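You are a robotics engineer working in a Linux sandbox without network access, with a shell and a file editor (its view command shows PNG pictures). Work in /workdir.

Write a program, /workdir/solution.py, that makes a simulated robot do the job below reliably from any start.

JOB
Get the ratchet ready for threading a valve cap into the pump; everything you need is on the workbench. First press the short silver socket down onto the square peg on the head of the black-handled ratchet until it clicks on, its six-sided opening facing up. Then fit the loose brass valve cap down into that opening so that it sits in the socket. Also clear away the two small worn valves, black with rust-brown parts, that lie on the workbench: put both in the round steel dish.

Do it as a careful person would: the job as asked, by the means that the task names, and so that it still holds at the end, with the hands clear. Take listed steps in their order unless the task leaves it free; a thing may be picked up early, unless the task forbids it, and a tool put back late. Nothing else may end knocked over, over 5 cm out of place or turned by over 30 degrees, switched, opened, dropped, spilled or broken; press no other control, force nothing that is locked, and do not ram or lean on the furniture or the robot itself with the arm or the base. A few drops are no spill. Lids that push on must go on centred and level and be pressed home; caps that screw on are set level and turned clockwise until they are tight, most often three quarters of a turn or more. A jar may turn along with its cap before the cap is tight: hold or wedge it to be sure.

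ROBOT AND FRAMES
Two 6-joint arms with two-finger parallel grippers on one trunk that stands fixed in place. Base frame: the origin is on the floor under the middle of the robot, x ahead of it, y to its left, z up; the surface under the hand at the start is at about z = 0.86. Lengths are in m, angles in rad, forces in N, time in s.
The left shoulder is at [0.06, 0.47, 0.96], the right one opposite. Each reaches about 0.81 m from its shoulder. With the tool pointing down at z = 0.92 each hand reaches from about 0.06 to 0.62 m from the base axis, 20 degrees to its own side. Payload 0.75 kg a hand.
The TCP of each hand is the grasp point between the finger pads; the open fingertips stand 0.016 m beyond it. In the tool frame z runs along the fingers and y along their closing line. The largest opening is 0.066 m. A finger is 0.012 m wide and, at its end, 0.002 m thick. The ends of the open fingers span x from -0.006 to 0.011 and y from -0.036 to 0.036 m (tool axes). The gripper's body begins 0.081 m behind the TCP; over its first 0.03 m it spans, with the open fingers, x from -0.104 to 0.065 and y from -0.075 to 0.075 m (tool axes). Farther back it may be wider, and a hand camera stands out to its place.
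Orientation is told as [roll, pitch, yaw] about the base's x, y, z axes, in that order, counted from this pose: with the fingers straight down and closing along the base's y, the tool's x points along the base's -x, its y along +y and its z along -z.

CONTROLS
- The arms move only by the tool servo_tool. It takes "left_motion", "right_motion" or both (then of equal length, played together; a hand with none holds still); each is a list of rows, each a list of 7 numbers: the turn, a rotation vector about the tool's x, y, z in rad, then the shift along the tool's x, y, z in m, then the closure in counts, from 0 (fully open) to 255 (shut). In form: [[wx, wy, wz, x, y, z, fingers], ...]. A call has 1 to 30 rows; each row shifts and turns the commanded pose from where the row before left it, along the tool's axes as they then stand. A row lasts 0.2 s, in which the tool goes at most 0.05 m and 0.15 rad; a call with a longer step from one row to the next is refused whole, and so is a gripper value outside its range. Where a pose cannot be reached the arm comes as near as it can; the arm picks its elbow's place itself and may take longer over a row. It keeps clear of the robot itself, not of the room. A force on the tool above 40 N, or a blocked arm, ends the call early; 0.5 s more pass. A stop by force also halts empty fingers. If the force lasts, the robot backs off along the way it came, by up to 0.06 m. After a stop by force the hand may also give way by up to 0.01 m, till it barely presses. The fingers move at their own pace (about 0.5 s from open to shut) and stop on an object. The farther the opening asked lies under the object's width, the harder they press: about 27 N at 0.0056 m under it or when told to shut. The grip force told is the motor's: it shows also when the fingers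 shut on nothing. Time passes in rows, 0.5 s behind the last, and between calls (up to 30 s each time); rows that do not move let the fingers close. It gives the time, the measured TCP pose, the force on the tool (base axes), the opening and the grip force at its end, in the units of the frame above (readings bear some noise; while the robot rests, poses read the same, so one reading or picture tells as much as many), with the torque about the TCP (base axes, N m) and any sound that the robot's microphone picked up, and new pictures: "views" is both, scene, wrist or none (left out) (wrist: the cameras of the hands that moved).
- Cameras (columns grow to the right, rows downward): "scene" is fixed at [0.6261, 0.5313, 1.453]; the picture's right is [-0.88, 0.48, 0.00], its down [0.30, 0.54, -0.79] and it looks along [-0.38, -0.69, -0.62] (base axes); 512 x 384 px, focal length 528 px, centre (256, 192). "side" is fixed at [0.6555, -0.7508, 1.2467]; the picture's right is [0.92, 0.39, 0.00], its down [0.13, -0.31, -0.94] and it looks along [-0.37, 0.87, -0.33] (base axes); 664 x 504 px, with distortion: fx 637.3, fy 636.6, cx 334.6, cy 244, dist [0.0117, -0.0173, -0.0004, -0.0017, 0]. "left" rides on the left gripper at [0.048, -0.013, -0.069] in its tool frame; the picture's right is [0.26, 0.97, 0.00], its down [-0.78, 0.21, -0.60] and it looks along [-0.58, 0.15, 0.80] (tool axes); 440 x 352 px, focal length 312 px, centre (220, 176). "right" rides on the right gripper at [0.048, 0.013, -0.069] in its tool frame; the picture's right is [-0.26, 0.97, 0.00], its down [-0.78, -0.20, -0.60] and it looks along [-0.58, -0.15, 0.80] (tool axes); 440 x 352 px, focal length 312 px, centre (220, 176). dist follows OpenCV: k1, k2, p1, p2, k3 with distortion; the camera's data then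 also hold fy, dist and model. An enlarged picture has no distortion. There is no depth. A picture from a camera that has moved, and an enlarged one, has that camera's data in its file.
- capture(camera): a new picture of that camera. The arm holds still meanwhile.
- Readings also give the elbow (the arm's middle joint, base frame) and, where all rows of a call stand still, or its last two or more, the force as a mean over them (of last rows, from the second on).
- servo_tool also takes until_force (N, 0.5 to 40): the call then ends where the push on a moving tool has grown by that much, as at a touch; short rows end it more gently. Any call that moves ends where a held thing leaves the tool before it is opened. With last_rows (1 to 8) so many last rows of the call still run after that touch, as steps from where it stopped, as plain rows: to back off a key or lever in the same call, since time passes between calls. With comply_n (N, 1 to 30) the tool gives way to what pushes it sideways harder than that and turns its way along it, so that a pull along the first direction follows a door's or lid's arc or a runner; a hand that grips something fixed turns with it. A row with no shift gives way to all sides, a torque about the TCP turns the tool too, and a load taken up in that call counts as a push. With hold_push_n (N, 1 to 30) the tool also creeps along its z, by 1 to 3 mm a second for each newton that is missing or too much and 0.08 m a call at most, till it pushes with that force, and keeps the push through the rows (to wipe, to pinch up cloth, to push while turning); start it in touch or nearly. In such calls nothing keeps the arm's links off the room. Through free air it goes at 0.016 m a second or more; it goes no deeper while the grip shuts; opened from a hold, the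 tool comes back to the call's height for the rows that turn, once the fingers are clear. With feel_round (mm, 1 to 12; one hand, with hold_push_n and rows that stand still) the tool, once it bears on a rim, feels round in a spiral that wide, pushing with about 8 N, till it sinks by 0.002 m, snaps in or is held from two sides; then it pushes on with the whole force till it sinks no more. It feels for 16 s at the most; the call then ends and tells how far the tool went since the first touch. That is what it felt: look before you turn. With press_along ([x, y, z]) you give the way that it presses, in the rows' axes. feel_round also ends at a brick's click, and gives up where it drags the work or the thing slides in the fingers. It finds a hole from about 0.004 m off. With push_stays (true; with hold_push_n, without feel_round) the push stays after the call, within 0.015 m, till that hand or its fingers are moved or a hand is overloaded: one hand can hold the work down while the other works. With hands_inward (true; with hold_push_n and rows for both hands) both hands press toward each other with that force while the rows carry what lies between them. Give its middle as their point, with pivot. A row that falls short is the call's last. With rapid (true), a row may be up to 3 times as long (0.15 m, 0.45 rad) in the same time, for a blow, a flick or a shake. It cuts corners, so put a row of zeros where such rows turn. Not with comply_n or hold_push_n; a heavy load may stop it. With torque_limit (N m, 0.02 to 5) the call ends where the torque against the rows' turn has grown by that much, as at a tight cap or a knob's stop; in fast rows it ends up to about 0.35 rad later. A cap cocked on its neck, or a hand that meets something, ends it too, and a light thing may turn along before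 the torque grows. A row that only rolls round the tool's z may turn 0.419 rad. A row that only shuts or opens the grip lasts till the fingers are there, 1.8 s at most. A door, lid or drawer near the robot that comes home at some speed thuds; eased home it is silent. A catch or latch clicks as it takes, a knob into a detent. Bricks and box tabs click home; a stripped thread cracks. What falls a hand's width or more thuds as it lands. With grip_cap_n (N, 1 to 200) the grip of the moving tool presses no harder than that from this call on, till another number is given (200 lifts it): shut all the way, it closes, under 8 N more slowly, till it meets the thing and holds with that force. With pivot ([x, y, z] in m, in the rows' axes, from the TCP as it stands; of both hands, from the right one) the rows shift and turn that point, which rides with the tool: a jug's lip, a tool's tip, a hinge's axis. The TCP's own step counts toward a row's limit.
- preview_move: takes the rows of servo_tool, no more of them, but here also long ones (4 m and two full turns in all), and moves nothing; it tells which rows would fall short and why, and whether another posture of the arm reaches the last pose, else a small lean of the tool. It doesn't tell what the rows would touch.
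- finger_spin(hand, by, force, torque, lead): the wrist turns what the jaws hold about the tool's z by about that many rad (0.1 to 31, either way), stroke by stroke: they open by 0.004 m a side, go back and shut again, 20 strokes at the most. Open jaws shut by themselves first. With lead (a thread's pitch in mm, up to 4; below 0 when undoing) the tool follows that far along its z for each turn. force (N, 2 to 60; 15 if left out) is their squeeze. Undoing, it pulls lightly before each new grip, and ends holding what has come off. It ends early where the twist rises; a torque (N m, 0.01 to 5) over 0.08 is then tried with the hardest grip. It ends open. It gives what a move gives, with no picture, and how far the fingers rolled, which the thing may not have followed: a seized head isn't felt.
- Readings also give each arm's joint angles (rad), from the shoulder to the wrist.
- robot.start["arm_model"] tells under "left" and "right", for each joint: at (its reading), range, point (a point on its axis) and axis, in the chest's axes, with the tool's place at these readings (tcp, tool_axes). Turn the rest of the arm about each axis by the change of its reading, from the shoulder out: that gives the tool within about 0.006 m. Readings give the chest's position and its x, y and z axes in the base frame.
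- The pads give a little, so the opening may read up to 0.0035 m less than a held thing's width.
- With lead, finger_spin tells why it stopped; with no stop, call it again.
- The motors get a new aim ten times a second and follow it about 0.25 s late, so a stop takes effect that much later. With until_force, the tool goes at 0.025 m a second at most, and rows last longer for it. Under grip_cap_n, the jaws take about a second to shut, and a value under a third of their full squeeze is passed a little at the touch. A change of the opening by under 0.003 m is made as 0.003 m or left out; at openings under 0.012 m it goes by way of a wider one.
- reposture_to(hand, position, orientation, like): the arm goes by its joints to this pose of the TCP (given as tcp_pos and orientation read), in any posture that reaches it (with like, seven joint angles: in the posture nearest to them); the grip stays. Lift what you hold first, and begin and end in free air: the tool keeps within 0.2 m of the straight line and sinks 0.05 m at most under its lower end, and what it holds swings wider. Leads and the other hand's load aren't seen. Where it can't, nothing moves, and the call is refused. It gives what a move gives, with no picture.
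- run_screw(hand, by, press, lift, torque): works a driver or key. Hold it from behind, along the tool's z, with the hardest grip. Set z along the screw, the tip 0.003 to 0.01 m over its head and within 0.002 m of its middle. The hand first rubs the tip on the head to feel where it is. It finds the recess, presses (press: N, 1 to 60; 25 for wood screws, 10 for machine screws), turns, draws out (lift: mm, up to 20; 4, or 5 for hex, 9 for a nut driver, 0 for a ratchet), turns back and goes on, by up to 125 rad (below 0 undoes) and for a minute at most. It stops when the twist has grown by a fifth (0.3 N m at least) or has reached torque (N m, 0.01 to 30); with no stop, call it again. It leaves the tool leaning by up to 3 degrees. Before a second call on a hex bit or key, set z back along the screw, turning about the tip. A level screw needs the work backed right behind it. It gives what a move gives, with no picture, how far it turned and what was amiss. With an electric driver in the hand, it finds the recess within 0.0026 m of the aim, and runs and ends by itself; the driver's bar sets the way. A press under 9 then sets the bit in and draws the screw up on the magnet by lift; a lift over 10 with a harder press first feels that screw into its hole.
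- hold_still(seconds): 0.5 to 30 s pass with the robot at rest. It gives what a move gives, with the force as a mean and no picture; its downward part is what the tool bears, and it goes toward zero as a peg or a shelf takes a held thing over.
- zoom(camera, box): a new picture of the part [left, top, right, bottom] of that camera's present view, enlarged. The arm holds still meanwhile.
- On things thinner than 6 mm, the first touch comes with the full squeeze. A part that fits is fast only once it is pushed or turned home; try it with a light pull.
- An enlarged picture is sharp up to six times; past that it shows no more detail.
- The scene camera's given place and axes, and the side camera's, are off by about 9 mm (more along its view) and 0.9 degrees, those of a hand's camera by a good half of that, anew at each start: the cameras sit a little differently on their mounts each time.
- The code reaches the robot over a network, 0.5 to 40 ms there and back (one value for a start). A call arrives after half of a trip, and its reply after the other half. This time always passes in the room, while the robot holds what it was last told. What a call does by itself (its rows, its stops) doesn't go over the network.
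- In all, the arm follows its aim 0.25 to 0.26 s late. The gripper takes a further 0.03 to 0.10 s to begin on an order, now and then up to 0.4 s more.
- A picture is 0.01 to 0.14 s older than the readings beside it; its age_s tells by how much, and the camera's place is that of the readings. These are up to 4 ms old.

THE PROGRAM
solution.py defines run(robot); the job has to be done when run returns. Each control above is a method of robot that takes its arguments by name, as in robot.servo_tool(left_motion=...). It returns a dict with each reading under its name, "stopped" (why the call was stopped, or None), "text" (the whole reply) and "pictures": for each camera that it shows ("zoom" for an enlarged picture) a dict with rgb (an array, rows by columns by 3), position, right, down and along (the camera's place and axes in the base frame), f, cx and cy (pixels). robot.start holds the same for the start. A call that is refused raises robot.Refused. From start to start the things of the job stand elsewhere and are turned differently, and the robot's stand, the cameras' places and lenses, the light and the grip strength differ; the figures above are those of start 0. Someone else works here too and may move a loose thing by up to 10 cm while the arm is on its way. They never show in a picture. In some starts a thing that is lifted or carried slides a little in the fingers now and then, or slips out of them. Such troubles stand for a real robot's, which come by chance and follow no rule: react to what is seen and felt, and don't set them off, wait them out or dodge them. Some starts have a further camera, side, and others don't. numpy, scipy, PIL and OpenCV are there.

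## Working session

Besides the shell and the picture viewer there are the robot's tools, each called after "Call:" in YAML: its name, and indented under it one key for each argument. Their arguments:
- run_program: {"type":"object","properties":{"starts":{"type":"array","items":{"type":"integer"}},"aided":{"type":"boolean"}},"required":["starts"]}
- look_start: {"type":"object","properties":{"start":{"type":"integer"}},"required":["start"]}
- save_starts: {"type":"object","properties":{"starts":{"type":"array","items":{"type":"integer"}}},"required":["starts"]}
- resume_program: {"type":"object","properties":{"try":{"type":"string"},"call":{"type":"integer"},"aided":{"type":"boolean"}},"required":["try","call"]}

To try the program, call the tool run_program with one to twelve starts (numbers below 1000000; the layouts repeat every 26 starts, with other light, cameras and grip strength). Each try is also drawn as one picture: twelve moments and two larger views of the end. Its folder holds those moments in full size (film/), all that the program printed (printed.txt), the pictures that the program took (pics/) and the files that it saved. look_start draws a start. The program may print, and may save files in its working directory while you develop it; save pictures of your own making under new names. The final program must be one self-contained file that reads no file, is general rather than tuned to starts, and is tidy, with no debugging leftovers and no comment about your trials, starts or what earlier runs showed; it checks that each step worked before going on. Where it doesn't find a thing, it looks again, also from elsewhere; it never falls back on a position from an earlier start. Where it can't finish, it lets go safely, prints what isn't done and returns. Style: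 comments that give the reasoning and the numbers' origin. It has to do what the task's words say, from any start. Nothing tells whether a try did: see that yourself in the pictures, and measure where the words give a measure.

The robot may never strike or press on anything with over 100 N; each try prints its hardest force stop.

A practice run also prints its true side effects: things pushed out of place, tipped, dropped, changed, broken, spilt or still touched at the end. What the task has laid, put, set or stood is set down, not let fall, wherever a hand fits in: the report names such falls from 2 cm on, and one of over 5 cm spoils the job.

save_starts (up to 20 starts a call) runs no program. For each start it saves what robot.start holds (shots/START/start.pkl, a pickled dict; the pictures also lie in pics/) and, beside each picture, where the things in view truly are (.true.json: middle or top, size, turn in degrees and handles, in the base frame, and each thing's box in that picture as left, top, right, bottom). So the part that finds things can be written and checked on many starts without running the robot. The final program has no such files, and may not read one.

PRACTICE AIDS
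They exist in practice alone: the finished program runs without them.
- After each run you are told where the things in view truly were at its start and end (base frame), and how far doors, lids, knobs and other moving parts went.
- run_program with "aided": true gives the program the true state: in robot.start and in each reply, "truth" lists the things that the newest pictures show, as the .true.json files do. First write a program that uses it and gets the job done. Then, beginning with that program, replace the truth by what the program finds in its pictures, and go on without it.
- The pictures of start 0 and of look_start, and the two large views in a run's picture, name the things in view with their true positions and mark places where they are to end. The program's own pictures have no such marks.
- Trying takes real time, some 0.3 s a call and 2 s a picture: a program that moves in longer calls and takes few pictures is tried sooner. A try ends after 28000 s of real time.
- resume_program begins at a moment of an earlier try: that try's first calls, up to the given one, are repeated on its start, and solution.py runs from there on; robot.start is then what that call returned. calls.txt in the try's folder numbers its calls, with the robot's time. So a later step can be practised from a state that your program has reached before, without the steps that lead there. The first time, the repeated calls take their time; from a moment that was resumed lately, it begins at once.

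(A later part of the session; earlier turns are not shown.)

Call:
run_program:
  starts: [152,141,142,143,144,145,146,147,148,149,150,151]
  aided: true

```text
start 152: the program ran to its end; ended at 316 s after 298 calls; force stops 0; side effects: none; picture: runs/062_start152/film.png
truly, at the start (base frame, m): ratchet wrench drive middle [0.31, 0.042, 0.887], turned to -0.0 degrees (shut 0.0, open 360.0); brass valve cap middle [0.4, 0.127, 0.873], turned 115.0 degrees; wrench socket middle [0.454, 0.32, 0.876], turned 170.0 degrees; worn valve middle [0.462, -0.016, 0.869], turned -5.0 degrees; steel parts dish middle [0.42, -0.137, 0.881], turned -92.0 degrees; worn valve middle [0.371, 0.014, 0.869], turned 49.0 degrees; ratchet wrench middle [0.31, 0.153, 0.874], turned -90.0 degrees; wheel middle [0.543, -0.084, 0.962], turned to -0.0 degrees (shut 0.0, open 360.0); coupler sleeve middle [0.568, 0.218, 1.209], slid to -0.0 (shut 0.0, open 0.005); off button middle [0.566, -0.112, 1.194], slid to -0.0 (shut 0.0, open 0.004); on button middle [0.566, -0.112, 1.214], slid to -0.0 (shut 0.0, open 0.004); relief valve middle [0.63, 0.061, 1.144], turned 0.0 degrees; pressure knob middle [0.639, 0.218, 1.279], turned to 0.0 degrees (shut 0.0, open 330.0); brass blanking plug middle [0.635, 0.083, 1.208], turned 0.0 degrees; warning tag middle [0.639, -0.255, 1.099], turned to -0.0 degrees (shut 0.0, open 80.0); flat screwdriver middle [0.502, 0.468, 0.87], turned 1.0 degrees
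truly, at the end (base frame, m): ratchet wrench drive middle [0.313, 0.04, 0.887], turned to -0.1 degrees (shut 0.0, open 360.0); brass valve cap middle [0.313, 0.037, 0.91], turned 94.0 degrees; wrench socket middle [0.313, 0.04, 0.898], turned 96.0 degrees; worn valve middle [0.391, -0.138, 0.883], turned -8.0 degrees; steel parts dish middle [0.42, -0.136, 0.881], turned -91.0 degrees; worn valve middle [0.433, -0.108, 0.883], turned 32.0 degrees; ratchet wrench middle [0.311, 0.151, 0.874], turned -89.0 degrees; coupler sleeve middle [0.568, 0.218, 1.209], slid to -0.0 (shut 0.0, open 0.005); off button middle [0.566, -0.112, 1.194], slid to -0.0 (shut 0.0, open 0.004); on button middle [0.566, -0.112, 1.214], slid to -0.0 (shut 0.0, open 0.004); flat screwdriver middle [0.502, 0.468, 0.87], turned 1.0 degrees; warning tag middle [0.639, -0.255, 1.099], turned to -0.0 degrees (shut 0.0, open 80.0); wheel middle [0.543, -0.084, 0.962], turned to -0.0 degrees (shut 0.0, open 360.0); pressure knob middle [0.639, 0.218, 1.279], turned to 0.0 degrees (shut 0.0, open 330.0); relief valve middle [0.63, 0.061, 1.144], turned 0.0 degrees; brass blanking plug middle [0.635, 0.083, 1.208], turned 0.0 degrees
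truly, parts that move: ratchet wrench drive turns from 0 (shut) to 360 (open) degrees: -0 at the start, -0.1 to -0 on the way, -0.1 at the end; wheel turns from 0 (shut) to 360 (open) degrees: -0 at the start, -0 to -0 on the way, -0 at the end; coupler sleeve slides from 0 (shut) to 5 (open) mm: -0 at the start, -0 to -0 on the way, -0 at the end; off button slides from 0 (shut) to 4 (open) mm: -0 at the start, -0 to -0 on the way, -0 at the end; on button slides from 0 (shut) to 4 (open) mm: -0 at the start, -0 to -0 on the way, -0 at the end; pressure knob turns from 0 (shut) to 330 (open) degrees: 0 at the start, 0 to 0 on the way, 0 at the end; warning tag turns from 0 (shut) to 80 (open) degrees: -0 at the start, -0 to -0 on the way, -0 at the end; torque setting grip turns from 0 (shut) to 300 (open) degrees: 0 at the start, 0 to 0 on the way, 0 at the end
Looking again: the valve is not where it was.
Done: the socket has clicked on, the cap sits in it, and both valves are in the dish.

start 141: the program ran to its end; ended at 296 s after 266 calls; force stops 0; side effects: none; picture: runs/062_start141/film.png
truly, at the start (base frame, m): ratchet wrench drive middle [0.31, -0.008, 0.887], turned to -0.0 degrees (shut 0.0, open 360.0); brass valve cap middle [0.376, 0.002, 0.873], turned -141.0 degrees; wrench socket middle [0.36, 0.286, 0.876], turned 54.0 degrees; worn valve middle [0.385, -0.06, 0.869], turned -68.0 degrees; steel parts dish middle [0.363, -0.256, 0.881], turned 23.0 degrees; worn valve middle [0.448, 0.052, 0.869], turned 144.0 degrees; ratchet wrench middle [0.31, 0.103, 0.874], turned -90.0 degrees; ratchet wrench reversing dial middle [0.31, -0.008, 0.863], turned to -0.0 degrees (shut 0.0, open 40.0); coupler sleeve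 middle [0.568, 0.168, 1.209], slid to -0.0 (shut 0.0, open 0.005); wheel middle [0.543, -0.134, 0.962], turned to -0.0 degrees (shut 0.0, open 360.0); off button middle [0.566, -0.162, 1.194], slid to -0.0 (shut 0.0, open 0.004); on button middle [0.566, -0.162, 1.214], slid to -0.0 (shut 0.0, open 0.004); flat screwdriver middle [0.502, 0.417, 0.87], turned 1.0 degrees; brass blanking plug middle [0.635, 0.033, 1.208], turned 0.0 degrees; pressure knob middle [0.639, 0.168, 1.279], turned to 0.0 degrees (shut 0.0, open 330.0); torque setting grip middle [0.399, 0.509, 0.874], turned to 0.0 degrees (shut 0.0, open 300.0)
truly, at the end (base frame, m): ratchet wrench drive middle [0.311, -0.008, 0.887], turned to 0.5 degrees (shut 0.0, open 360.0); brass valve cap middle [0.311, -0.01, 0.91], turned 175.0 degrees; wrench socket middle [0.311, -0.008, 0.898], turned -8.0 degrees; worn valve middle [0.374, -0.231, 0.883], turned -66.0 degrees; steel parts dish middle [0.363, -0.256, 0.881], turned 23.0 degrees; worn valve middle [0.379, -0.273, 0.883], turned 96.0 degrees; ratchet wrench middle [0.33, 0.101, 0.874], turned -100.0 degrees; off button middle [0.566, -0.162, 1.194], slid to -0.0 (shut 0.0, open 0.004); coupler sleeve middle [0.568, 0.168, 1.209], slid to -0.0 (shut 0.0, open 0.005); on button middle [0.566, -0.162, 1.214], slid to -0.0 (shut 0.0, open 0.004); flat screwdriver middle [0.502, 0.417, 0.87], turned 1.0 degrees; wheel middle [0.543, -0.134, 0.962], turned to -0.0 degrees (shut 0.0, open 360.0); torque setting grip middle [0.399, 0.509, 0.874], turned to 0.0 degrees (shut 0.0, open 300.0); warning tag middle [0.639, -0.306, 1.099], turned to -0.0 degrees (shut 0.0, open 80.0); ratchet wrench reversing dial middle [0.311, -0.008, 0.863], turned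 to 0.5 degrees (shut 0.0, open 40.0); long-nose pliers middle [0.403, 0.587, 0.866], turned 8.0 degrees
truly, parts that move: ratchet wrench drive turns from 0 (shut) to 360 (open) degrees: -0 at the start, -0.2 to 0.5 on the way, 0.5 at the end; ratchet wrench reversing dial turns from 0 (shut) to 40 (open) degrees: -0 at the start, -0 to 0.8 on the way, 0.5 at the end; coupler sleeve slides from 0 (shut) to 5 (open) mm: -0 at the start, -0 to -0 on the way, -0 at the end; wheel turns from 0 (shut) to 360 (open) degrees: -0 at the start, -0 to -0 on the way, -0 at the end; off button slides from 0 (shut) to 4 (open) mm: -0 at the start, -0 to -0 on the way, -0 at the end; on button slides from 0 (shut) to 4 (open) mm: -0 at the start, -0 to -0 on the way, -0 at the end; pressure knob turns from 0 (shut) to 330 (open) degrees: 0 at the start, 0 to 0 on the way, 0 at the end; torque setting grip turns from 0 (shut) to 300 (open) degrees: 0 at the start, 0 to 0 on the way, 0 at the end
Done: the socket has clicked on, the cap sits in it, and both valves are in the dish.

start 142: the program ran to its end; ended at 262 s after 251 calls; force stops 0; side effects: none; picture: runs/062_start142/film.png
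truly, at the start (base frame, m): ratchet wrench drive middle [0.31, -0.008, 0.887], turned to -0.0 degrees (shut 0.0, open 360.0); brass valve cap middle [0.385, 0.221, 0.873], turned -74.0 degrees; wrench socket middle [0.456, 0.062, 0.876], turned 134.0 degrees; worn valve middle [0.373, -0.088, 0.869], turned -151.0 degrees; steel parts dish middle [0.398, -0.243, 0.881], turned 163.0 degrees; worn valve middle [0.434, -0.048, 0.869], turned -35.0 degrees; ratchet wrench middle [0.31, 0.103, 0.874], turned -90.0 degrees; wheel middle [0.543, -0.134, 0.962], turned to -0.0 degrees (shut 0.0, open 360.0); coupler sleeve middle [0.568, 0.168, 1.209], slid to -0.0 (shut 0.0, open 0.005); off button middle [0.566, -0.162, 1.194], slid to -0.0 (shut 0.0, open 0.004); on button middle [0.566, -0.162, 1.214], slid to -0.0 (shut 0.0, open 0.004); relief valve middle [0.63, 0.011, 1.144], turned 0.0 degrees; brass blanking plug middle [0.635, 0.033, 1.208], turned 0.0 degrees; flat screwdriver middle [0.502, 0.417, 0.87], turned 1.0 degrees; pressure knob middle [0.639, 0.168, 1.279], turned to 0.0 degrees (shut 0.0, open 330.0); warning tag middle [0.639, -0.306, 1.099], turned to -0.0 degrees (shut 0.0, open 80.0)
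truly, at the end (base frame, m): ratchet wrench drive middle [0.313, -0.009, 0.887], turned to 4.1 degrees (shut 0.0, open 360.0); brass valve cap middle [0.313, -0.011, 0.91], turned -144.0 degrees; wrench socket middle [0.313, -0.009, 0.898], turned 98.0 degrees; worn valve middle [0.413, -0.224, 0.883], turned -150.0 degrees; steel parts dish middle [0.398, -0.243, 0.881], turned 163.0 degrees; worn valve middle [0.382, -0.267, 0.883], turned -34.0 degrees; ratchet wrench middle [0.312, 0.102, 0.874], turned -89.0 degrees; coupler sleeve middle [0.568, 0.168, 1.209], slid to -0.0 (shut 0.0, open 0.005); off button middle [0.566, -0.162, 1.194], slid to -0.0 (shut 0.0, open 0.004); on button middle [0.566, -0.162, 1.214], slid to -0.0 (shut 0.0, open 0.004); flat screwdriver middle [0.502, 0.417, 0.87], turned 1.0 degrees; torque setting grip middle [0.399, 0.509, 0.874], turned to 0.0 degrees (shut 0.0, open 300.0); wheel middle [0.543, -0.134, 0.962], turned to -0.0 degrees (shut 0.0, open 360.0); warning tag middle [0.639, -0.306, 1.099], turned to -0.0 degrees (shut 0.0, open 80.0); long-nose pliers middle [0.403, 0.587, 0.866], turned 8.0 degrees; pressure knob middle [0.639, 0.168, 1.279], turned to 0.0 degrees (shut 0.0, open 330.0)
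truly, parts that move: ratchet wrench drive turns from 0 (shut) to 360 (open) degrees: -0 at the start, -0.1 to 4.1 on the way, 4.1 at the end; wheel turns from 0 (shut) to 360 (open) degrees: -0 at the start, -0 to -0 on the way, -0 at the end; coupler sleeve slides from 0 (shut) to 5 (open) mm: -0 at the start, -0 to -0 on the way, -0 at the end; off button slides from 0 (shut) to 4 (open) mm: -0 at the start, -0 to -0 on the way, -0 at the end; on button slides from 0 (shut) to 4 (open) mm: -0 at the start, -0 to -0 on the way, -0 at the end; pressure knob turns from 0 (shut) to 330 (open) degrees: 0 at the start, 0 to 0 on the way, 0 at the end; warning tag turns from 0 (shut) to 80 (open) degrees: -0 at the start, -0 to -0 on the way, -0 at the end; torque setting grip turns from 0 (shut) to 300 (open) degrees: 0 at the start, 0 to 0 on the way, 0 at the end
Done: the socket has clicked on, the cap sits in it, and both valves are in the dish.

start 143: the program ran to its end; ended at 288 s after 278 calls; force stops 0; side effects: none; picture: runs/062_start143/film.png
truly, at the start (base frame, m): ratchet wrench drive middle [0.36, -0.008, 0.887], turned to -0.0 degrees (shut 0.0, open 360.0); brass valve cap middle [0.527, 0.161, 0.873], turned -146.0 degrees; wrench socket middle [0.431, 0.244, 0.876], turned 149.0 degrees; worn valve middle [0.363, -0.077, 0.869], turned 117.0 degrees; steel parts dish middle [0.371, -0.21, 0.881], turned 102.0 degrees; worn valve middle [0.457, 0.126, 0.869], turned 106.0 degrees; ratchet wrench middle [0.36, 0.103, 0.874], turned -90.0 degrees; ratchet wrench reversing dial middle [0.36, -0.008, 0.863], turned to -0.0 degrees (shut 0.0, open 40.0); coupler sleeve middle [0.618, 0.168, 1.209], slid to -0.0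 (shut 0.0, open 0.005); wheel middle [0.593, -0.134, 0.962], turned to -0.0 degrees (shut 0.0, open 360.0); off button middle [0.616, -0.162, 1.194], slid to -0.0 (shut 0.0, open 0.004); on button middle [0.616, -0.162, 1.214], slid to -0.0 (shut 0.0, open 0.004); flat screwdriver middle [0.552, 0.418, 0.87], turned 1.0 degrees; relief valve middle [0.68, 0.011, 1.144], turned 0.0 degrees; brass blanking plug middle [0.685, 0.033, 1.208], turned 0.0 degrees; torque setting grip middle [0.448, 0.509, 0.874], turned to 0.0 degrees (shut 0.0, open 300.0)
truly, at the end (base frame, m): ratchet wrench drive middle [0.361, -0.009, 0.887], turned to -0.1 degrees (shut 0.0, open 360.0); brass valve cap middle [0.361, -0.01, 0.909], turned 153.0 degrees; wrench socket middle [0.361, -0.009, 0.898], turned 94.0 degrees; worn valve middle [0.381, -0.186, 0.883], turned 117.0 degrees; steel parts dish middle [0.371, -0.21, 0.881], turned 102.0 degrees; worn valve middle [0.357, -0.228, 0.883], turned 120.0 degrees; ratchet wrench middle [0.361, 0.102, 0.874], turned -90.0 degrees; flat screwdriver middle [0.552, 0.418, 0.87], turned 1.0 degrees; off button middle [0.616, -0.162, 1.194], slid to -0.0 (shut 0.0, open 0.004); on button middle [0.616, -0.162, 1.214], slid to -0.0 (shut 0.0, open 0.004); coupler sleeve middle [0.618, 0.168, 1.209], slid to -0.0 (shut 0.0, open 0.005); torque setting grip middle [0.448, 0.509, 0.874], turned to 0.0 degrees (shut 0.0, open 300.0); ratchet wrench reversing dial middle [0.361, -0.009, 0.863], turned to 0.5 degrees (shut 0.0, open 40.0); wheel middle [0.593, -0.134, 0.962], turned to -0.0 degrees (shut 0.0, open 360.0); warning tag middle [0.689, -0.305, 1.099], turned to -0.0 degrees (shut 0.0, open 80.0); long-nose pliers middle [0.453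, 0.587, 0.866], turned 8.0 degrees
truly, parts that move: ratchet wrench drive turns from 0 (shut) to 360 (open) degrees: -0 at the start, -0.1 to -0 on the way, -0.1 at the end; ratchet wrench reversing dial turns from 0 (shut) to 40 (open) degrees: -0 at the start, -0 to 0.5 on the way, 0.5 at the end; coupler sleeve slides from 0 (shut) to 5 (open) mm: -0 at the start, -0 to -0 on the way, -0 at the end; wheel turns from 0 (shut) to 360 (open) degrees: -0 at the start, -0 to -0 on the way, -0 at the end; off button slides from 0 (shut) to 4 (open) mm: -0 at the start, -0 to -0 on the way, -0 at the end; on button slides from 0 (shut) to 4 (open) mm: -0 at the start, -0 to -0 on the way, -0 at the end; torque setting grip turns from 0 (shut) to 300 (open) degrees: 0 at the start, 0 to 0 on the way, 0 at the end; pressure knob turns from 0 (shut) to 330 (open) degrees: 0 at the start, 0 to 0 on the way, 0 at the end
Done: the socket has clicked on, the cap sits in it, and both valves are in the dish.

start 144: the program ran to its end; ended at 307 s after 283 calls; force stops 0; side effects: none; picture: runs/062_start144/film.png
truly, at the start (base frame, m): ratchet wrench drive middle [0.36, -0.058, 0.887], turned to -0.0 degrees (shut 0.0, open 360.0); brass valve cap middle [0.406, 0.122, 0.873], turned -155.0 degrees; wrench socket middle [0.464, 0.228, 0.876], turned 162.0 degrees; worn valve middle [0.423, 0.002, 0.869], turned -144.0 degrees; steel parts dish middle [0.38, -0.317, 0.881], turned -41.0 degrees; worn valve middle [0.312, -0.059, 0.869], turned -55.0 degrees; ratchet wrench middle [0.36, 0.053, 0.874], turned -90.0 degrees; wheel middle [0.593, -0.184, 0.962], turned to -0.0 degrees (shut 0.0, open 360.0); coupler sleeve middle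 [0.618, 0.118, 1.209], slid to -0.0 (shut 0.0, open 0.005); on button middle [0.616, -0.212, 1.214], slid to -0.0 (shut 0.0, open 0.004); relief valve middle [0.68, -0.039, 1.144], turned 0.0 degrees; flat screwdriver middle [0.552, 0.367, 0.87], turned 1.0 degrees; brass blanking plug middle [0.685, -0.017, 1.208], turned 0.0 degrees
truly, at the end (base frame, m): ratchet wrench drive middle [0.361, -0.059, 0.887], turned to -0.1 degrees (shut 0.0, open 360.0); brass valve cap middle [0.362, -0.057, 0.91], turned -92.0 degrees; wrench socket middle [0.361, -0.059, 0.898], turned 96.0 degrees; worn valve middle [0.361, -0.314, 0.883], turned 130.0 degrees; steel parts dish middle [0.38, -0.317, 0.881], turned -41.0 degrees; worn valve middle [0.404, -0.308, 0.883], turned -87.0 degrees; ratchet wrench middle [0.361, 0.052, 0.874], turned -90.0 degrees; flat screwdriver middle [0.552, 0.367, 0.87], turned 1.0 degrees; torque setting grip middle [0.449, 0.459, 0.874], turned to 0.0 degrees (shut 0.0, open 300.0); on button middle [0.616, -0.212, 1.214], slid to -0.0 (shut 0.0, open 0.004); wheel middle [0.593, -0.184, 0.962], turned to -0.0 degrees (shut 0.0, open 360.0); coupler sleeve middle [0.618, 0.118, 1.209], slid to -0.0 (shut 0.0, open 0.005)
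truly, parts that move: ratchet wrench drive turns from 0 (shut) to 360 (open) degrees: -0 at the start, -0.1 to -0 on the way, -0.1 at the end; wheel turns from 0 (shut) to 360 (open) degrees: -0 at the start, -0 to -0 on the way, -0 at the end; coupler sleeve slides from 0 (shut) to 5 (open) mm: -0 at the start, -0 to -0 on the way, -0 at the end; on button slides from 0 (shut) to 4 (open) mm: -0 at the start, -0 to -0 on the way, -0 at the end; torque setting grip turns from 0 (shut) to 300 (open) degrees: 0 at the start, 0 to 0 on the way, 0 at the end; pressure knob turns from 0 (shut) to 330 (open) degrees: 0 at the start, 0 to 0 on the way, 0 at the end; pliers handle turns from 0 (shut) to 24 (open) degrees: 16 at the start, 16 to 16 on the way, 16 at the end; ratchet wrench reversing dial turns from 0 (shut) to 40 (open) degrees: -0 at the start, -0 to 0.3 on the way, 0.3 at the end
Looking again: the socket is not where it was.
Done: the socket has clicked on, the cap sits in it, and both valves are in the dish.

start 145: the program ran to its end; ended at 258 s after 244 calls; force stops 0; side effects: none; picture: runs/062_start145/film.png
truly, at the start (base frame, m): ratchet wrench drive middle [0.31, -0.008, 0.887], turned to -0.0 degrees (shut 0.0, open 360.0); brass valve cap middle [0.428, -0.033, 0.873], turned 89.0 degrees; wrench socket middle [0.44, 0.198, 0.876], turned 20.0 degrees; worn valve middle [0.47, -0.029, 0.869], turned -70.0 degrees; steel parts dish middle [0.314, -0.249, 0.881], turned -13.0 degrees; worn valve middle [0.357, 0.053, 0.869], turned -74.0 degrees; ratchet wrench middle [0.31, 0.103, 0.874], turned -90.0 degrees; wheel middle [0.543, -0.134, 0.962], turned to -0.0 degrees (shut 0.0, open 360.0); coupler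 sleeve middle [0.568, 0.168, 1.209], slid to -0.0 (shut 0.0, open 0.005); off button middle [0.566, -0.162, 1.194], slid to -0.0 (shut 0.0, open 0.004); on button middle [0.566, -0.162, 1.214], slid to -0.0 (shut 0.0, open 0.004); relief valve middle [0.63, 0.011, 1.144], turned 0.0 degrees; brass blanking plug middle [0.635, 0.033, 1.208], turned 0.0 degrees; pressure knob middle [0.639, 0.168, 1.279], turned to 0.0 degrees (shut 0.0, open 330.0); warning tag middle [0.639, -0.306, 1.099], turned to -0.0 degrees (shut 0.0, open 80.0); flat screwdriver middle [0.502, 0.417, 0.87], turned 1.0 degrees
truly, at the end (base frame, m): ratchet wrench drive middle [0.312, -0.009, 0.887], turned to -0.1 degrees (shut 0.0, open 360.0); brass valve cap middle [0.313, -0.008, 0.909], turned 97.0 degrees; wrench socket middle [0.312, -0.009, 0.898], turned -83.0 degrees; worn valve middle [0.302, -0.262, 0.883], turned -7.0 degrees; steel parts dish middle [0.314, -0.249, 0.881], turned -13.0 degrees; worn valve middle [0.324, -0.227, 0.883], turned -135.0 degrees; ratchet wrench middle [0.311, 0.102, 0.874], turned -89.0 degrees; coupler sleeve middle [0.568, 0.168, 1.209], slid to -0.0 (shut 0.0, open 0.005); off button middle [0.566, -0.162, 1.194], slid to -0.0 (shut 0.0, open 0.004); flat screwdriver middle [0.502, 0.417, 0.87], turned 1.0 degrees; on button middle [0.566, -0.162, 1.214], slid to -0.0 (shut 0.0, open 0.004); torque setting grip middle [0.399, 0.509, 0.874], turned to 0.0 degrees (shut 0.0, open 300.0); wheel middle [0.543, -0.134, 0.962], turned to -0.0 degrees (shut 0.0, open 360.0); warning tag middle [0.639, -0.306, 1.099], turned to -0.0 degrees (shut 0.0, open 80.0); long-nose pliers middle [0.403, 0.587, 0.866], turned 8.0 degrees; pressure knob middle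 [0.639, 0.168, 1.279], turned to 0.0 degrees (shut 0.0, open 330.0)
truly, parts that move: ratchet wrench drive turns from 0 (shut) to 360 (open) degrees: -0 at the start, -0.1 to -0 on the way, -0.1 at the end; wheel turns from 0 (shut) to 360 (open) degrees: -0 at the start, -0 to -0 on the way, -0 at the end; coupler sleeve slides from 0 (shut) to 5 (open) mm: -0 at the start, -0 to -0 on the way, -0 at the end; off button slides from 0 (shut) to 4 (open) mm: -0 at the start, -0 to -0 on the way, -0 at the end; on button slides from 0 (shut) to 4 (open) mm: -0 at the start, -0 to -0 on the way, -0 at the end; pressure knob turns from 0 (shut) to 330 (open) degrees: 0 at the start, 0 to 0 on the way, 0 at the end; warning tag turns from 0 (shut) to 80 (open) degrees: -0 at the start, -0 to -0 on the way, -0 at the end; torque setting grip turns from 0 (shut) to 300 (open) degrees: 0 at the start, 0 to 0 on the way, 0 at the end
Done: the socket has clicked on, the cap sits in it, and both valves are in the dish.

start 146: the program ran to its end; ended at 1110 s after 996 calls; force stops 5, the hardest at 57 N; side effects: valve cap tipped; picture: runs/062_start146/film.png
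truly, at the start (base frame, m): ratchet wrench drive middle [0.31, -0.008, 0.887], turned to -0.0 degrees (shut 0.0, open 360.0); brass valve cap middle [0.399, 0.227, 0.873], turned 101.0 degrees; wrench socket middle [0.442, 0.043, 0.876], turned 62.0 degrees; worn valve middle [0.304, -0.082, 0.869], turned 170.0 degrees; steel parts dish middle [0.426, -0.219, 0.881], turned -5.0 degrees; worn valve middle [0.362, 0.006, 0.869], turned 140.0 degrees; ratchet wrench middle [0.31, 0.103, 0.874], turned -90.0 degrees; ratchet wrench reversing dial middle [0.31, -0.008, 0.863], turned to -0.0 degrees (shut 0.0, open 40.0); wheel middle [0.543, -0.134, 0.962], turned to -0.0 degrees (shut 0.0, open 360.0); off button middle [0.566, -0.162, 1.194], slid to -0.0 (shut 0.0, open 0.004); coupler sleeve middle [0.568, 0.168, 1.209], slid to -0.0 (shut 0.0, open 0.005); on button middle [0.566, -0.162, 1.214], slid to -0.0 (shut 0.0, open 0.004); relief valve middle [0.63, 0.011, 1.144], turned 0.0 degrees; brass blanking plug middle [0.635, 0.033, 1.208], turned 0.0 degrees; warning tag middle [0.639, -0.306, 1.099], turned to -0.0 degrees (shut 0.0, open 80.0); pressure knob middle [0.639, 0.168, 1.279], turned to 0.0 degrees (shut 0.0, open 330.0)
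truly, at the end (base frame, m): ratchet wrench drive middle [0.311, -0.013, 0.887], turned to 0.3 degrees (shut 0.0, open 360.0); brass valve cap middle [0.417, 0.284, 0.87], turned 105.0 degrees; wrench socket middle [0.311, -0.013, 0.898], turned 97.0 degrees; worn valve middle [0.413, -0.223, 0.883], turned 166.0 degrees; steel parts dish middle [0.427, -0.219, 0.881], turned -5.0 degrees; worn valve middle [0.457, -0.221, 0.883], turned 21.0 degrees; ratchet wrench middle [0.311, 0.098, 0.874], turned -90.0 degrees; off button middle [0.566, -0.162, 1.194], slid to -0.0 (shut 0.0, open 0.004); coupler sleeve middle [0.568, 0.168, 1.209], slid to -0.0 (shut 0.0, open 0.005); flat screwdriver middle [0.502, 0.417, 0.87], turned 1.0 degrees; on button middle [0.566, -0.162, 1.214], slid to -0.0 (shut 0.0, open 0.004); wheel middle [0.543, -0.134, 0.962], turned to 0.0 degrees (shut 0.0, open 360.0); torque setting grip middle [0.399, 0.509, 0.874], turned to 0.0 degrees (shut 0.0, open 300.0); warning tag middle [0.639, -0.306, 1.099], turned to -0.0 degrees (shut 0.0, open 80.0); ratchet wrench reversing dial middle [0.311, -0.013, 0.863], turned to 0.0 degrees (shut 0.0, open 40.0); long-nose pliers middle [0.403, 0.587, 0.866], turned 8.0 degrees
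truly, parts that move: ratchet wrench drive turns from 0 (shut) to 360 (open) degrees: -0 at the start, -0 to 0.3 on the way, 0.3 at the end; ratchet wrench reversing dial turns from 0 (shut) to 40 (open) degrees: -0 at the start, -0 to -0 on the way, 0 at the end; wheel turns from 0 (shut) to 360 (open) degrees: -0 at the start, -0 to -0 on the way, 0 at the end; off button slides from 0 (shut) to 4 (open) mm: -0 at the start, -0 to -0 on the way, -0 at the end; coupler sleeve slides from 0 (shut) to 5 (open) mm: -0 at the start, -0 to -0 on the way, -0 at the end; on button slides from 0 (shut) to 4 (open) mm: -0 at the start, -0 to -0 on the way, -0 at the end; warning tag turns from 0 (shut) to 80 (open) degrees: -0 at the start, -0 to -0 on the way, -0 at the end; pressure knob turns from 0 (shut) to 330 (open) degrees: 0 at the start, 0 to 0 on the way, 0 at the end
Looking again: the cap is not where it was.
Looking again: a part cannot be brought into a good place.
Looking again: a part cannot be brought into a good place.
Looking again: stopped in row 4 (left hand): the force on the tool passed its limit at 43 N (the readings are from after the stop); the commanded pose is now the measured one.
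Looking again: stopped in row 6 (left hand): the force on the tool passed its limit at 57 N (the readings are from after the stop); the commanded pose is now the measured one.
Looking again: stopped in row 4 (left hand): the force on the tool passed its limit at 43 N (the readings are from after the stop); the commanded pose is now the measured one.
Looking again: stopped in row 6 (left hand): the force on the tool passed its limit at 46 N (the readings are from after the stop); the commanded pose is now the measured one.
Looking again: stopped in row 6 (left hand): the force on the tool passed its limit at 47 N (the readings are from after the stop); the commanded pose is now the measured one.
Looking again: the cap is not where it was.
Looking again: the cap is not where it was.
Not done: the cap is not in the socket.

start 147: the program ran to its end; ended at 465 s after 417 calls; force stops 0; side effects: none; picture: runs/062_start147/film.png
truly, at the start (base frame, m): ratchet wrench drive middle [0.31, 0.042, 0.887], turned to -0.0 degrees (shut 0.0, open 360.0); brass valve cap middle [0.451, 0.26, 0.873], turned -89.0 degrees; wrench socket middle [0.403, 0.342, 0.876], turned 80.0 degrees; worn valve middle [0.36, 0.088, 0.869], turned -22.0 degrees; steel parts dish middle [0.436, -0.154, 0.881], turned 142.0 degrees; worn valve middle [0.456, 0.126, 0.869], turned 38.0 degrees; ratchet wrench reversing dial middle [0.31, 0.042, 0.863], turned to -0.0 degrees (shut 0.0, open 40.0); coupler sleeve middle [0.568, 0.218, 1.209], slid to -0.0 (shut 0.0, open 0.005); ratchet wrench middle [0.31, 0.153, 0.874], turned -90.0 degrees; wheel middle [0.543, -0.084, 0.962], turned to -0.0 degrees (shut 0.0, open 360.0); off button middle [0.566, -0.112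, 1.194], slid to -0.0 (shut 0.0, open 0.004); on button middle [0.566, -0.112, 1.214], slid to -0.0 (shut 0.0, open 0.004); flat screwdriver middle [0.502, 0.468, 0.87], turned 1.0 degrees; pressure knob middle [0.639, 0.218, 1.279], turned to 0.0 degrees (shut 0.0, open 330.0); relief valve middle [0.63, 0.061, 1.144], turned 0.0 degrees; brass blanking plug middle [0.635, 0.083, 1.208], turned 0.0 degrees
truly, at the end (base frame, m): ratchet wrench drive middle [0.313, 0.047, 0.887], turned to 13.5 degrees (shut 0.0, open 360.0); brass valve cap middle [0.313, 0.044, 0.91], turned 22.0 degrees; wrench socket middle [0.313, 0.047, 0.898], turned 24.0 degrees; worn valve middle [0.462, -0.178, 0.882], turned -94.0 degrees; steel parts dish middle [0.436, -0.154, 0.881], turned 142.0 degrees; worn valve middle [0.448, -0.132, 0.883], turned 35.0 degrees; ratchet wrench middle [0.312, 0.158, 0.874], turned -89.0 degrees; coupler sleeve middle [0.568, 0.218, 1.209], slid to -0.0 (shut 0.0, open 0.005); off button middle [0.566, -0.112, 1.194], slid to -0.0 (shut 0.0, open 0.004); on button middle [0.566, -0.112, 1.214], slid to -0.0 (shut 0.0, open 0.004); ratchet wrench reversing dial middle [0.313, 0.047, 0.863], turned to -0.0 degrees (shut 0.0, open 40.0); flat screwdriver middle [0.502, 0.468, 0.87], turned 1.0 degrees; warning tag middle [0.639, -0.255, 1.099], turned to -0.0 degrees (shut 0.0, open 80.0); wheel middle [0.543, -0.084, 0.962], turned to -0.0 degrees (shut 0.0, open 360.0); torque setting grip middle [0.398, 0.559, 0.874], turned to 0.0 degrees (shut 0.0, open 300.0); pressure knob middle [0.639, 0.218, 1.279], turned to 0.0 degrees (shut 0.0, open 330.0)
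truly, parts that move: ratchet wrench drive turns from 0 (shut) to 360 (open) degrees: -0 at the start, -0 to 14.3 on the way, 13.5 at the end; ratchet wrench reversing dial turns from 0 (shut) to 40 (open) degrees: -0 at the start, -0 to 0.4 on the way, -0 at the end; coupler sleeve slides from 0 (shut) to 5 (open) mm: -0 at the start, -0 to -0 on the way, -0 at the end; wheel turns from 0 (shut) to 360 (open) degrees: -0 at the start, -0 to -0 on the way, -0 at the end; off button slides from 0 (shut) to 4 (open) mm: -0 at the start, -0 to -0 on the way, -0 at the end; on button slides from 0 (shut) to 4 (open) mm: -0 at the start, -0 to -0 on the way, -0 at the end; pressure knob turns from 0 (shut) to 330 (open) degrees: 0 at the start, 0 to 0 on the way, 0 at the end; warning tag turns from 0 (shut) to 80 (open) degrees: -0 at the start, -0 to -0 on the way, -0 at the end
Looking again: stopped in row 12 (left hand): the held thing left the tool; the commanded pose is now the measured one.
Looking again: the valve is not where it was.
Done: the socket has clicked on, the cap sits in it, and both valves are in the dish.

start 148: the program ran to its end; ended at 257 s after 277 calls; force stops 0; side effects: none; picture: runs/062_start148/film.png
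truly, at the start (base frame, m): ratchet wrench drive middle [0.31, 0.042, 0.887], turned to -0.0 degrees (shut 0.0, open 360.0); brass valve cap middle [0.472, 0.064, 0.873], turned 81.0 degrees; wrench socket middle [0.46, 0.183, 0.876], turned -49.0 degrees; worn valve middle [0.419, 0.04, 0.869], turned -172.0 degrees; steel parts dish middle [0.365, -0.173, 0.881], turned 127.0 degrees; worn valve middle [0.361, -0.005, 0.869], turned -57.0 degrees; ratchet wrench middle [0.31, 0.153, 0.874], turned -90.0 degrees; ratchet wrench reversing dial middle [0.31, 0.042, 0.863], turned to -0.0 degrees (shut 0.0, open 40.0); wheel middle [0.543, -0.084, 0.962], turned to -0.0 degrees (shut 0.0, open 360.0); on button middle [0.566, -0.112, 1.214], slid to -0.0 (shut 0.0, open 0.004); coupler sleeve middle [0.568, 0.218, 1.209], slid to -0.0 (shut 0.0, open 0.005); relief valve middle [0.63, 0.061, 1.144], turned 0.0 degrees; brass blanking plug middle [0.635, 0.083, 1.208], turned 0.0 degrees; warning tag middle [0.639, -0.256, 1.099], turned to -0.0 degrees (shut 0.0, open 80.0); pressure knob middle [0.639, 0.218, 1.279], turned to 0.0 degrees (shut 0.0, open 330.0)
truly, at the end (base frame, m): ratchet wrench drive middle [0.315, 0.04, 0.887], turned to 8.9 degrees (shut 0.0, open 360.0); brass valve cap middle [0.315, 0.038, 0.91], turned 47.0 degrees; wrench socket middle [0.315, 0.04, 0.898], turned -74.0 degrees; worn valve middle [0.354, -0.188, 0.883], turned -173.0 degrees; steel parts dish middle [0.365, -0.173, 0.881], turned 127.0 degrees; worn valve middle [0.375, -0.151, 0.883], turned -93.0 degrees; ratchet wrench middle [0.312, 0.151, 0.874], turned -88.0 degrees; coupler sleeve middle [0.568, 0.218, 1.209], slid to -0.0 (shut 0.0, open 0.005); on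 button middle [0.566, -0.112, 1.214], slid to -0.0 (shut 0.0, open 0.004); ratchet wrench reversing dial middle [0.315, 0.04, 0.863], turned to 0.3 degrees (shut 0.0, open 40.0); warning tag middle [0.639, -0.256, 1.099], turned to -0.0 degrees (shut 0.0, open 80.0); wheel middle [0.543, -0.084, 0.962], turned to -0.0 degrees (shut 0.0, open 360.0); pressure knob middle [0.639, 0.218, 1.279], turned to 0.0 degrees (shut 0.0, open 330.0); relief valve middle [0.63, 0.061, 1.144], turned 0.0 degrees; brass blanking plug middle [0.635, 0.083, 1.208], turned 0.0 degrees
truly, parts that move: ratchet wrench drive turns from 0 (shut) to 360 (open) degrees: -0 at the start, -0 to 8.9 on the way, 8.9 at the end; ratchet wrench reversing dial turns from 0 (shut) to 40 (open) degrees: -0 at the start, -0 to 1.8 on the way, 0.3 at the end; wheel turns from 0 (shut) to 360 (open) degrees: -0 at the start, -0 to -0 on the way, -0 at the end; on button slides from 0 (shut) to 4 (open) mm: -0 at the start, -0 to -0 on the way, -0 at the end; coupler sleeve slides from 0 (shut) to 5 (open) mm: -0 at the start, -0 to -0 on the way, -0 at the end; warning tag turns from 0 (shut) to 80 (open) degrees: -0 at the start, -0 to -0 on the way, -0 at the end; pressure knob turns from 0 (shut) to 330 (open) degrees: 0 at the start, 0 to 0 on the way, 0 at the end; torque setting grip turns from 0 (shut) to 300 (open) degrees: 0 at the start, 0 to 0 on the way, 0 at the end
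Done: the socket has clicked on, the cap sits in it, and both valves are in the dish.

start 149: the program ran to its end; ended at 282 s after 263 calls; force stops 0; side effects: none; picture: runs/062_start149/film.png
truly, at the start (base frame, m): ratchet wrench drive middle [0.31, -0.008, 0.887], turned to -0.0 degrees (shut 0.0, open 360.0); brass valve cap middle [0.429, 0.041, 0.873], turned -12.0 degrees; wrench socket middle [0.466, 0.21, 0.876], turned -14.0 degrees; worn valve middle [0.473, -0.13, 0.869], turned 72.0 degrees; steel parts dish middle [0.345, -0.262, 0.881], turned -8.0 degrees; worn valve middle [0.384, -0.062, 0.869], turned 30.0 degrees; ratchet wrench middle [0.31, 0.103, 0.874], turned -90.0 degrees; coupler sleeve middle [0.568, 0.168, 1.209], slid to -0.0 (shut 0.0, open 0.005); wheel middle [0.543, -0.134, 0.962], turned to -0.0 degrees (shut 0.0, open 360.0); off button middle [0.566, -0.162, 1.194], slid to -0.0 (shut 0.0, open 0.004); on button middle [0.566, -0.162, 1.214], slid to -0.0 (shut 0.0, open 0.004); relief valve middle [0.63, 0.011, 1.144], turned 0.0 degrees; flat screwdriver middle [0.502, 0.418, 0.87], turned 1.0 degrees; brass blanking plug middle [0.635, 0.033, 1.208], turned 0.0 degrees; pressure knob middle [0.639, 0.168, 1.279], turned to 0.0 degrees (shut 0.0, open 330.0); torque setting grip middle [0.398, 0.509, 0.874], turned to 0.0 degrees (shut 0.0, open 300.0)
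truly, at the end (base frame, m): ratchet wrench drive middle [0.308, -0.009, 0.887], turned to 0.2 degrees (shut 0.0, open 360.0); brass valve cap middle [0.306, -0.01, 0.91], turned -28.0 degrees; wrench socket middle [0.308, -0.009, 0.898], turned -88.0 degrees; worn valve middle [0.332, -0.278, 0.883], turned 134.0 degrees; steel parts dish middle [0.345, -0.262, 0.881], turned -8.0 degrees; worn valve middle [0.327, -0.248, 0.883], turned 27.0 degrees; ratchet wrench middle [0.309, 0.102, 0.874], turned -91.0 degrees; off button middle [0.566, -0.162, 1.194], slid to -0.0 (shut 0.0, open 0.004); coupler sleeve middle [0.568, 0.168, 1.209], slid to -0.0 (shut 0.0, open 0.005); on button middle [0.566, -0.162, 1.214], slid to -0.0 (shut 0.0, open 0.004); flat screwdriver middle [0.502, 0.418, 0.87], turned 1.0 degrees; wheel middle [0.543, -0.134, 0.962], turned to -0.0 degrees (shut 0.0, open 360.0); torque setting grip middle [0.398, 0.509, 0.874], turned to 0.0 degrees (shut 0.0, open 300.0); warning tag middle [0.639, -0.305, 1.099], turned to -0.0 degrees (shut 0.0, open 80.0); long-nose pliers middle [0.403, 0.587, 0.866], turned 8.0 degrees; pressure knob middle [0.639, 0.168, 1.279], turned to 0.0 degrees (shut 0.0, open 330.0)
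truly, parts that move: ratchet wrench drive turns from 0 (shut) to 360 (open) degrees: -0 at the start, -0.2 to 0.7 on the way, 0.2 at the end; coupler sleeve slides from 0 (shut) to 5 (open) mm: -0 at the start, -0 to -0 on the way, -0 at the end; wheel turns from 0 (shut) to 360 (open) degrees: -0 at the start, -0 to -0 on the way, -0 at the end; off button slides from 0 (shut) to 4 (open) mm: -0 at the start, -0 to -0 on the way, -0 at the end; on button slides from 0 (shut) to 4 (open) mm: -0 at the start, -0 to -0 on the way, -0 at the end; pressure knob turns from 0 (shut) to 330 (open) degrees: 0 at the start, 0 to 0 on the way, 0 at the end; torque setting grip turns from 0 (shut) to 300 (open) degrees: 0 at the start, 0 to 0 on the way, 0 at the end; warning tag turns from 0 (shut) to 80 (open) degrees: -0 at the start, -0 to -0 on the way, -0 at the end
Done: the socket has clicked on, the cap sits in it, and both valves are in the dish.

start 150: the program ran to its end; ended at 259 s after 249 calls; force stops 0; side effects: none; picture: runs/062_start150/film.png
truly, at the start (base frame, m): ratchet wrench drive middle [0.36, -0.008, 0.887], turned to -0.0 degrees (shut 0.0, open 360.0); brass valve cap middle [0.516, 0.031, 0.873], turned 122.0 degrees; wrench socket middle [0.455, 0.291, 0.876], turned 114.0 degrees; worn valve middle [0.415, -0.06, 0.869], turned 129.0 degrees; steel parts dish middle [0.448, -0.234, 0.881], turned 3.0 degrees; worn valve middle [0.529, -0.103, 0.869], turned 37.0 degrees; ratchet wrench middle [0.36, 0.103, 0.874], turned -90.0 degrees; ratchet wrench reversing dial middle [0.36, -0.008, 0.863], turned to -0.0 degrees (shut 0.0, open 40.0); off button middle [0.616, -0.162, 1.194], slid to -0.0 (shut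 0.0, open 0.004); wheel middle [0.593, -0.134, 0.962], turned to -0.0 degrees (shut 0.0, open 360.0); on button middle [0.616, -0.162, 1.214], slid to -0.0 (shut 0.0, open 0.004); coupler sleeve middle [0.618, 0.168, 1.209], slid to -0.0 (shut 0.0, open 0.005); flat screwdriver middle [0.552, 0.417, 0.87], turned 1.0 degrees
truly, at the end (base frame, m): ratchet wrench drive middle [0.361, -0.009, 0.887], turned to 2.9 degrees (shut 0.0, open 360.0); brass valve cap middle [0.361, -0.01, 0.911], turned 94.0 degrees; wrench socket middle [0.361, -0.009, 0.898], turned 98.0 degrees; worn valve middle [0.458, -0.214, 0.883], turned 129.0 degrees; steel parts dish middle [0.448, -0.234, 0.881], turned 3.0 degrees; worn valve middle [0.446, -0.255, 0.883], turned 70.0 degrees; ratchet wrench middle [0.36, 0.102, 0.874], turned -90.0 degrees; flat screwdriver middle [0.552, 0.417, 0.87], turned 1.0 degrees; off button middle [0.616, -0.162, 1.194], slid to -0.0 (shut 0.0, open 0.004); coupler sleeve middle [0.618, 0.168, 1.209], slid to -0.0 (shut 0.0, open 0.005); torque setting grip middle [0.449, 0.509, 0.874], turned to 0.0 degrees (shut 0.0, open 300.0); on button middle [0.616, -0.162, 1.214], slid to -0.0 (shut 0.0, open 0.004); wheel middle [0.593, -0.134, 0.962], turned to -0.0 degrees (shut 0.0, open 360.0); ratchet wrench reversing dial middle [0.361, -0.009, 0.863], turned to 0.0 degrees (shut 0.0, open 40.0); long-nose pliers middle [0.453, 0.587, 0.866], turned 8.0 degrees
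truly, parts that move: ratchet wrench drive turns from 0 (shut) to 360 (open) degrees: -0 at the start, -0.1 to 2.9 on the way, 2.9 at the end; ratchet wrench reversing dial turns from 0 (shut) to 40 (open) degrees: -0 at the start, -0 to 0.1 on the way, 0 at the end; off button slides from 0 (shut) to 4 (open) mm: -0 at the start, -0 to -0 on the way, -0 at the end; wheel turns from 0 (shut) to 360 (open) degrees: -0 at the start, -0 to -0 on the way, -0 at the end; on button slides from 0 (shut) to 4 (open) mm: -0 at the start, -0 to -0 on the way, -0 at the end; coupler sleeve slides from 0 (shut) to 5 (open) mm: -0 at the start, -0 to -0 on the way, -0 at the end; pressure knob turns from 0 (shut) to 330 (open) degrees: 0 at the start, 0 to 0 on the way, 0 at the end; torque setting grip turns from 0 (shut) to 300 (open) degrees: 0 at the start, 0 to 0 on the way, 0 at the end
Done: the socket has clicked on, the cap sits in it, and both valves are in the dish.

start 151: the program ran to its end; ended at 452 s after 399 calls; force stops 0; side effects: none; picture: runs/062_start151/film.png
truly, at the start (base frame, m): ratchet wrench drive middle [0.36, 0.042, 0.887], turned to -0.0 degrees (shut 0.0, open 360.0); brass valve cap middle [0.493, 0.053, 0.873], turned 128.0 degrees; wrench socket middle [0.493, 0.191, 0.876], turned 174.0 degrees; worn valve middle [0.44, 0.01, 0.869], turned -163.0 degrees; steel parts dish middle [0.447, -0.213, 0.881], turned 129.0 degrees; worn valve middle [0.403, 0.198, 0.869], turned -106.0 degrees; ratchet wrench middle [0.36, 0.153, 0.874], turned -90.0 degrees; ratchet wrench reversing dial middle [0.36, 0.042, 0.863], turned to -0.0 degrees (shut 0.0, open 40.0); coupler sleeve middle [0.618, 0.218, 1.209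], slid to -0.0 (shut 0.0, open 0.005); wheel middle [0.593, -0.084, 0.962], turned to -0.0 degrees (shut 0.0, open 360.0); off button middle [0.616, -0.112, 1.194], slid to -0.0 (shut 0.0, open 0.004); on button middle [0.616, -0.112, 1.214], slid to -0.0 (shut 0.0, open 0.004); relief valve middle [0.68, 0.061, 1.144], turned 0.0 degrees; pressure knob middle [0.689, 0.218, 1.279], turned to 0.0 degrees (shut 0.0, open 330.0); warning tag middle [0.689, -0.256, 1.099], turned to -0.0 degrees (shut 0.0, open 80.0); flat screwdriver middle [0.552, 0.467, 0.87], turned 1.0 degrees
truly, at the end (base frame, m): ratchet wrench drive middle [0.36, 0.042, 0.887], turned to 17.2 degrees (shut 0.0, open 360.0); brass valve cap middle [0.361, 0.04, 0.91], turned 144.0 degrees; wrench socket middle [0.36, 0.042, 0.898], turned -156.0 degrees; worn valve middle [0.465, -0.191, 0.883], turned -162.0 degrees; steel parts dish middle [0.447, -0.213, 0.881], turned 130.0 degrees; worn valve middle [0.437, -0.231, 0.883], turned 100.0 degrees; ratchet wrench middle [0.36, 0.153, 0.874], turned -90.0 degrees; coupler sleeve middle [0.618, 0.218, 1.209], slid to -0.0 (shut 0.0, open 0.005); ratchet wrench reversing dial middle [0.36, 0.042, 0.863], turned to 0.2 degrees (shut 0.0, open 40.0); flat screwdriver middle [0.552, 0.467, 0.87], turned 1.0 degrees; off button middle [0.616, -0.112, 1.194], slid to -0.0 (shut 0.0, open 0.004); on button middle [0.616, -0.112, 1.214], slid to -0.0 (shut 0.0, open 0.004); torque setting grip middle [0.449, 0.559, 0.874], turned to 0.0 degrees (shut 0.0, open 300.0); wheel middle [0.593, -0.084, 0.962], turned to -0.0 degrees (shut 0.0, open 360.0); warning tag middle [0.689, -0.256, 1.099], turned to -0.0 degrees (shut 0.0, open 80.0)
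truly, parts that move: ratchet wrench drive turns from 0 (shut) to 360 (open) degrees: -0 at the start, -0 to 17.2 on the way, 17.2 at the end; ratchet wrench reversing dial turns from 0 (shut) to 40 (open) degrees: -0 at the start, -0 to 0.2 on the way, 0.2 at the end; coupler sleeve slides from 0 (shut) to 5 (open) mm: -0 at the start, -0 to -0 on the way, -0 at the end; wheel turns from 0 (shut) to 360 (open) degrees: -0 at the start, -0 to -0 on the way, -0 at the end; off button slides from 0 (shut) to 4 (open) mm: -0 at the start, -0 to -0 on the way, -0 at the end; on button slides from 0 (shut) to 4 (open) mm: -0 at the start, -0 to -0 on the way, -0 at the end; pressure knob turns from 0 (shut) to 330 (open) degrees: 0 at the start, 0 to 0 on the way, 0 at the end; warning tag turns from 0 (shut) to 80 (open) degrees: -0 at the start, -0 to -0 on the way, -0 at the end
Looking again: the cap is not where it was.
Done: the socket has clicked on, the cap sits in it, and both valves are in the dish.
```

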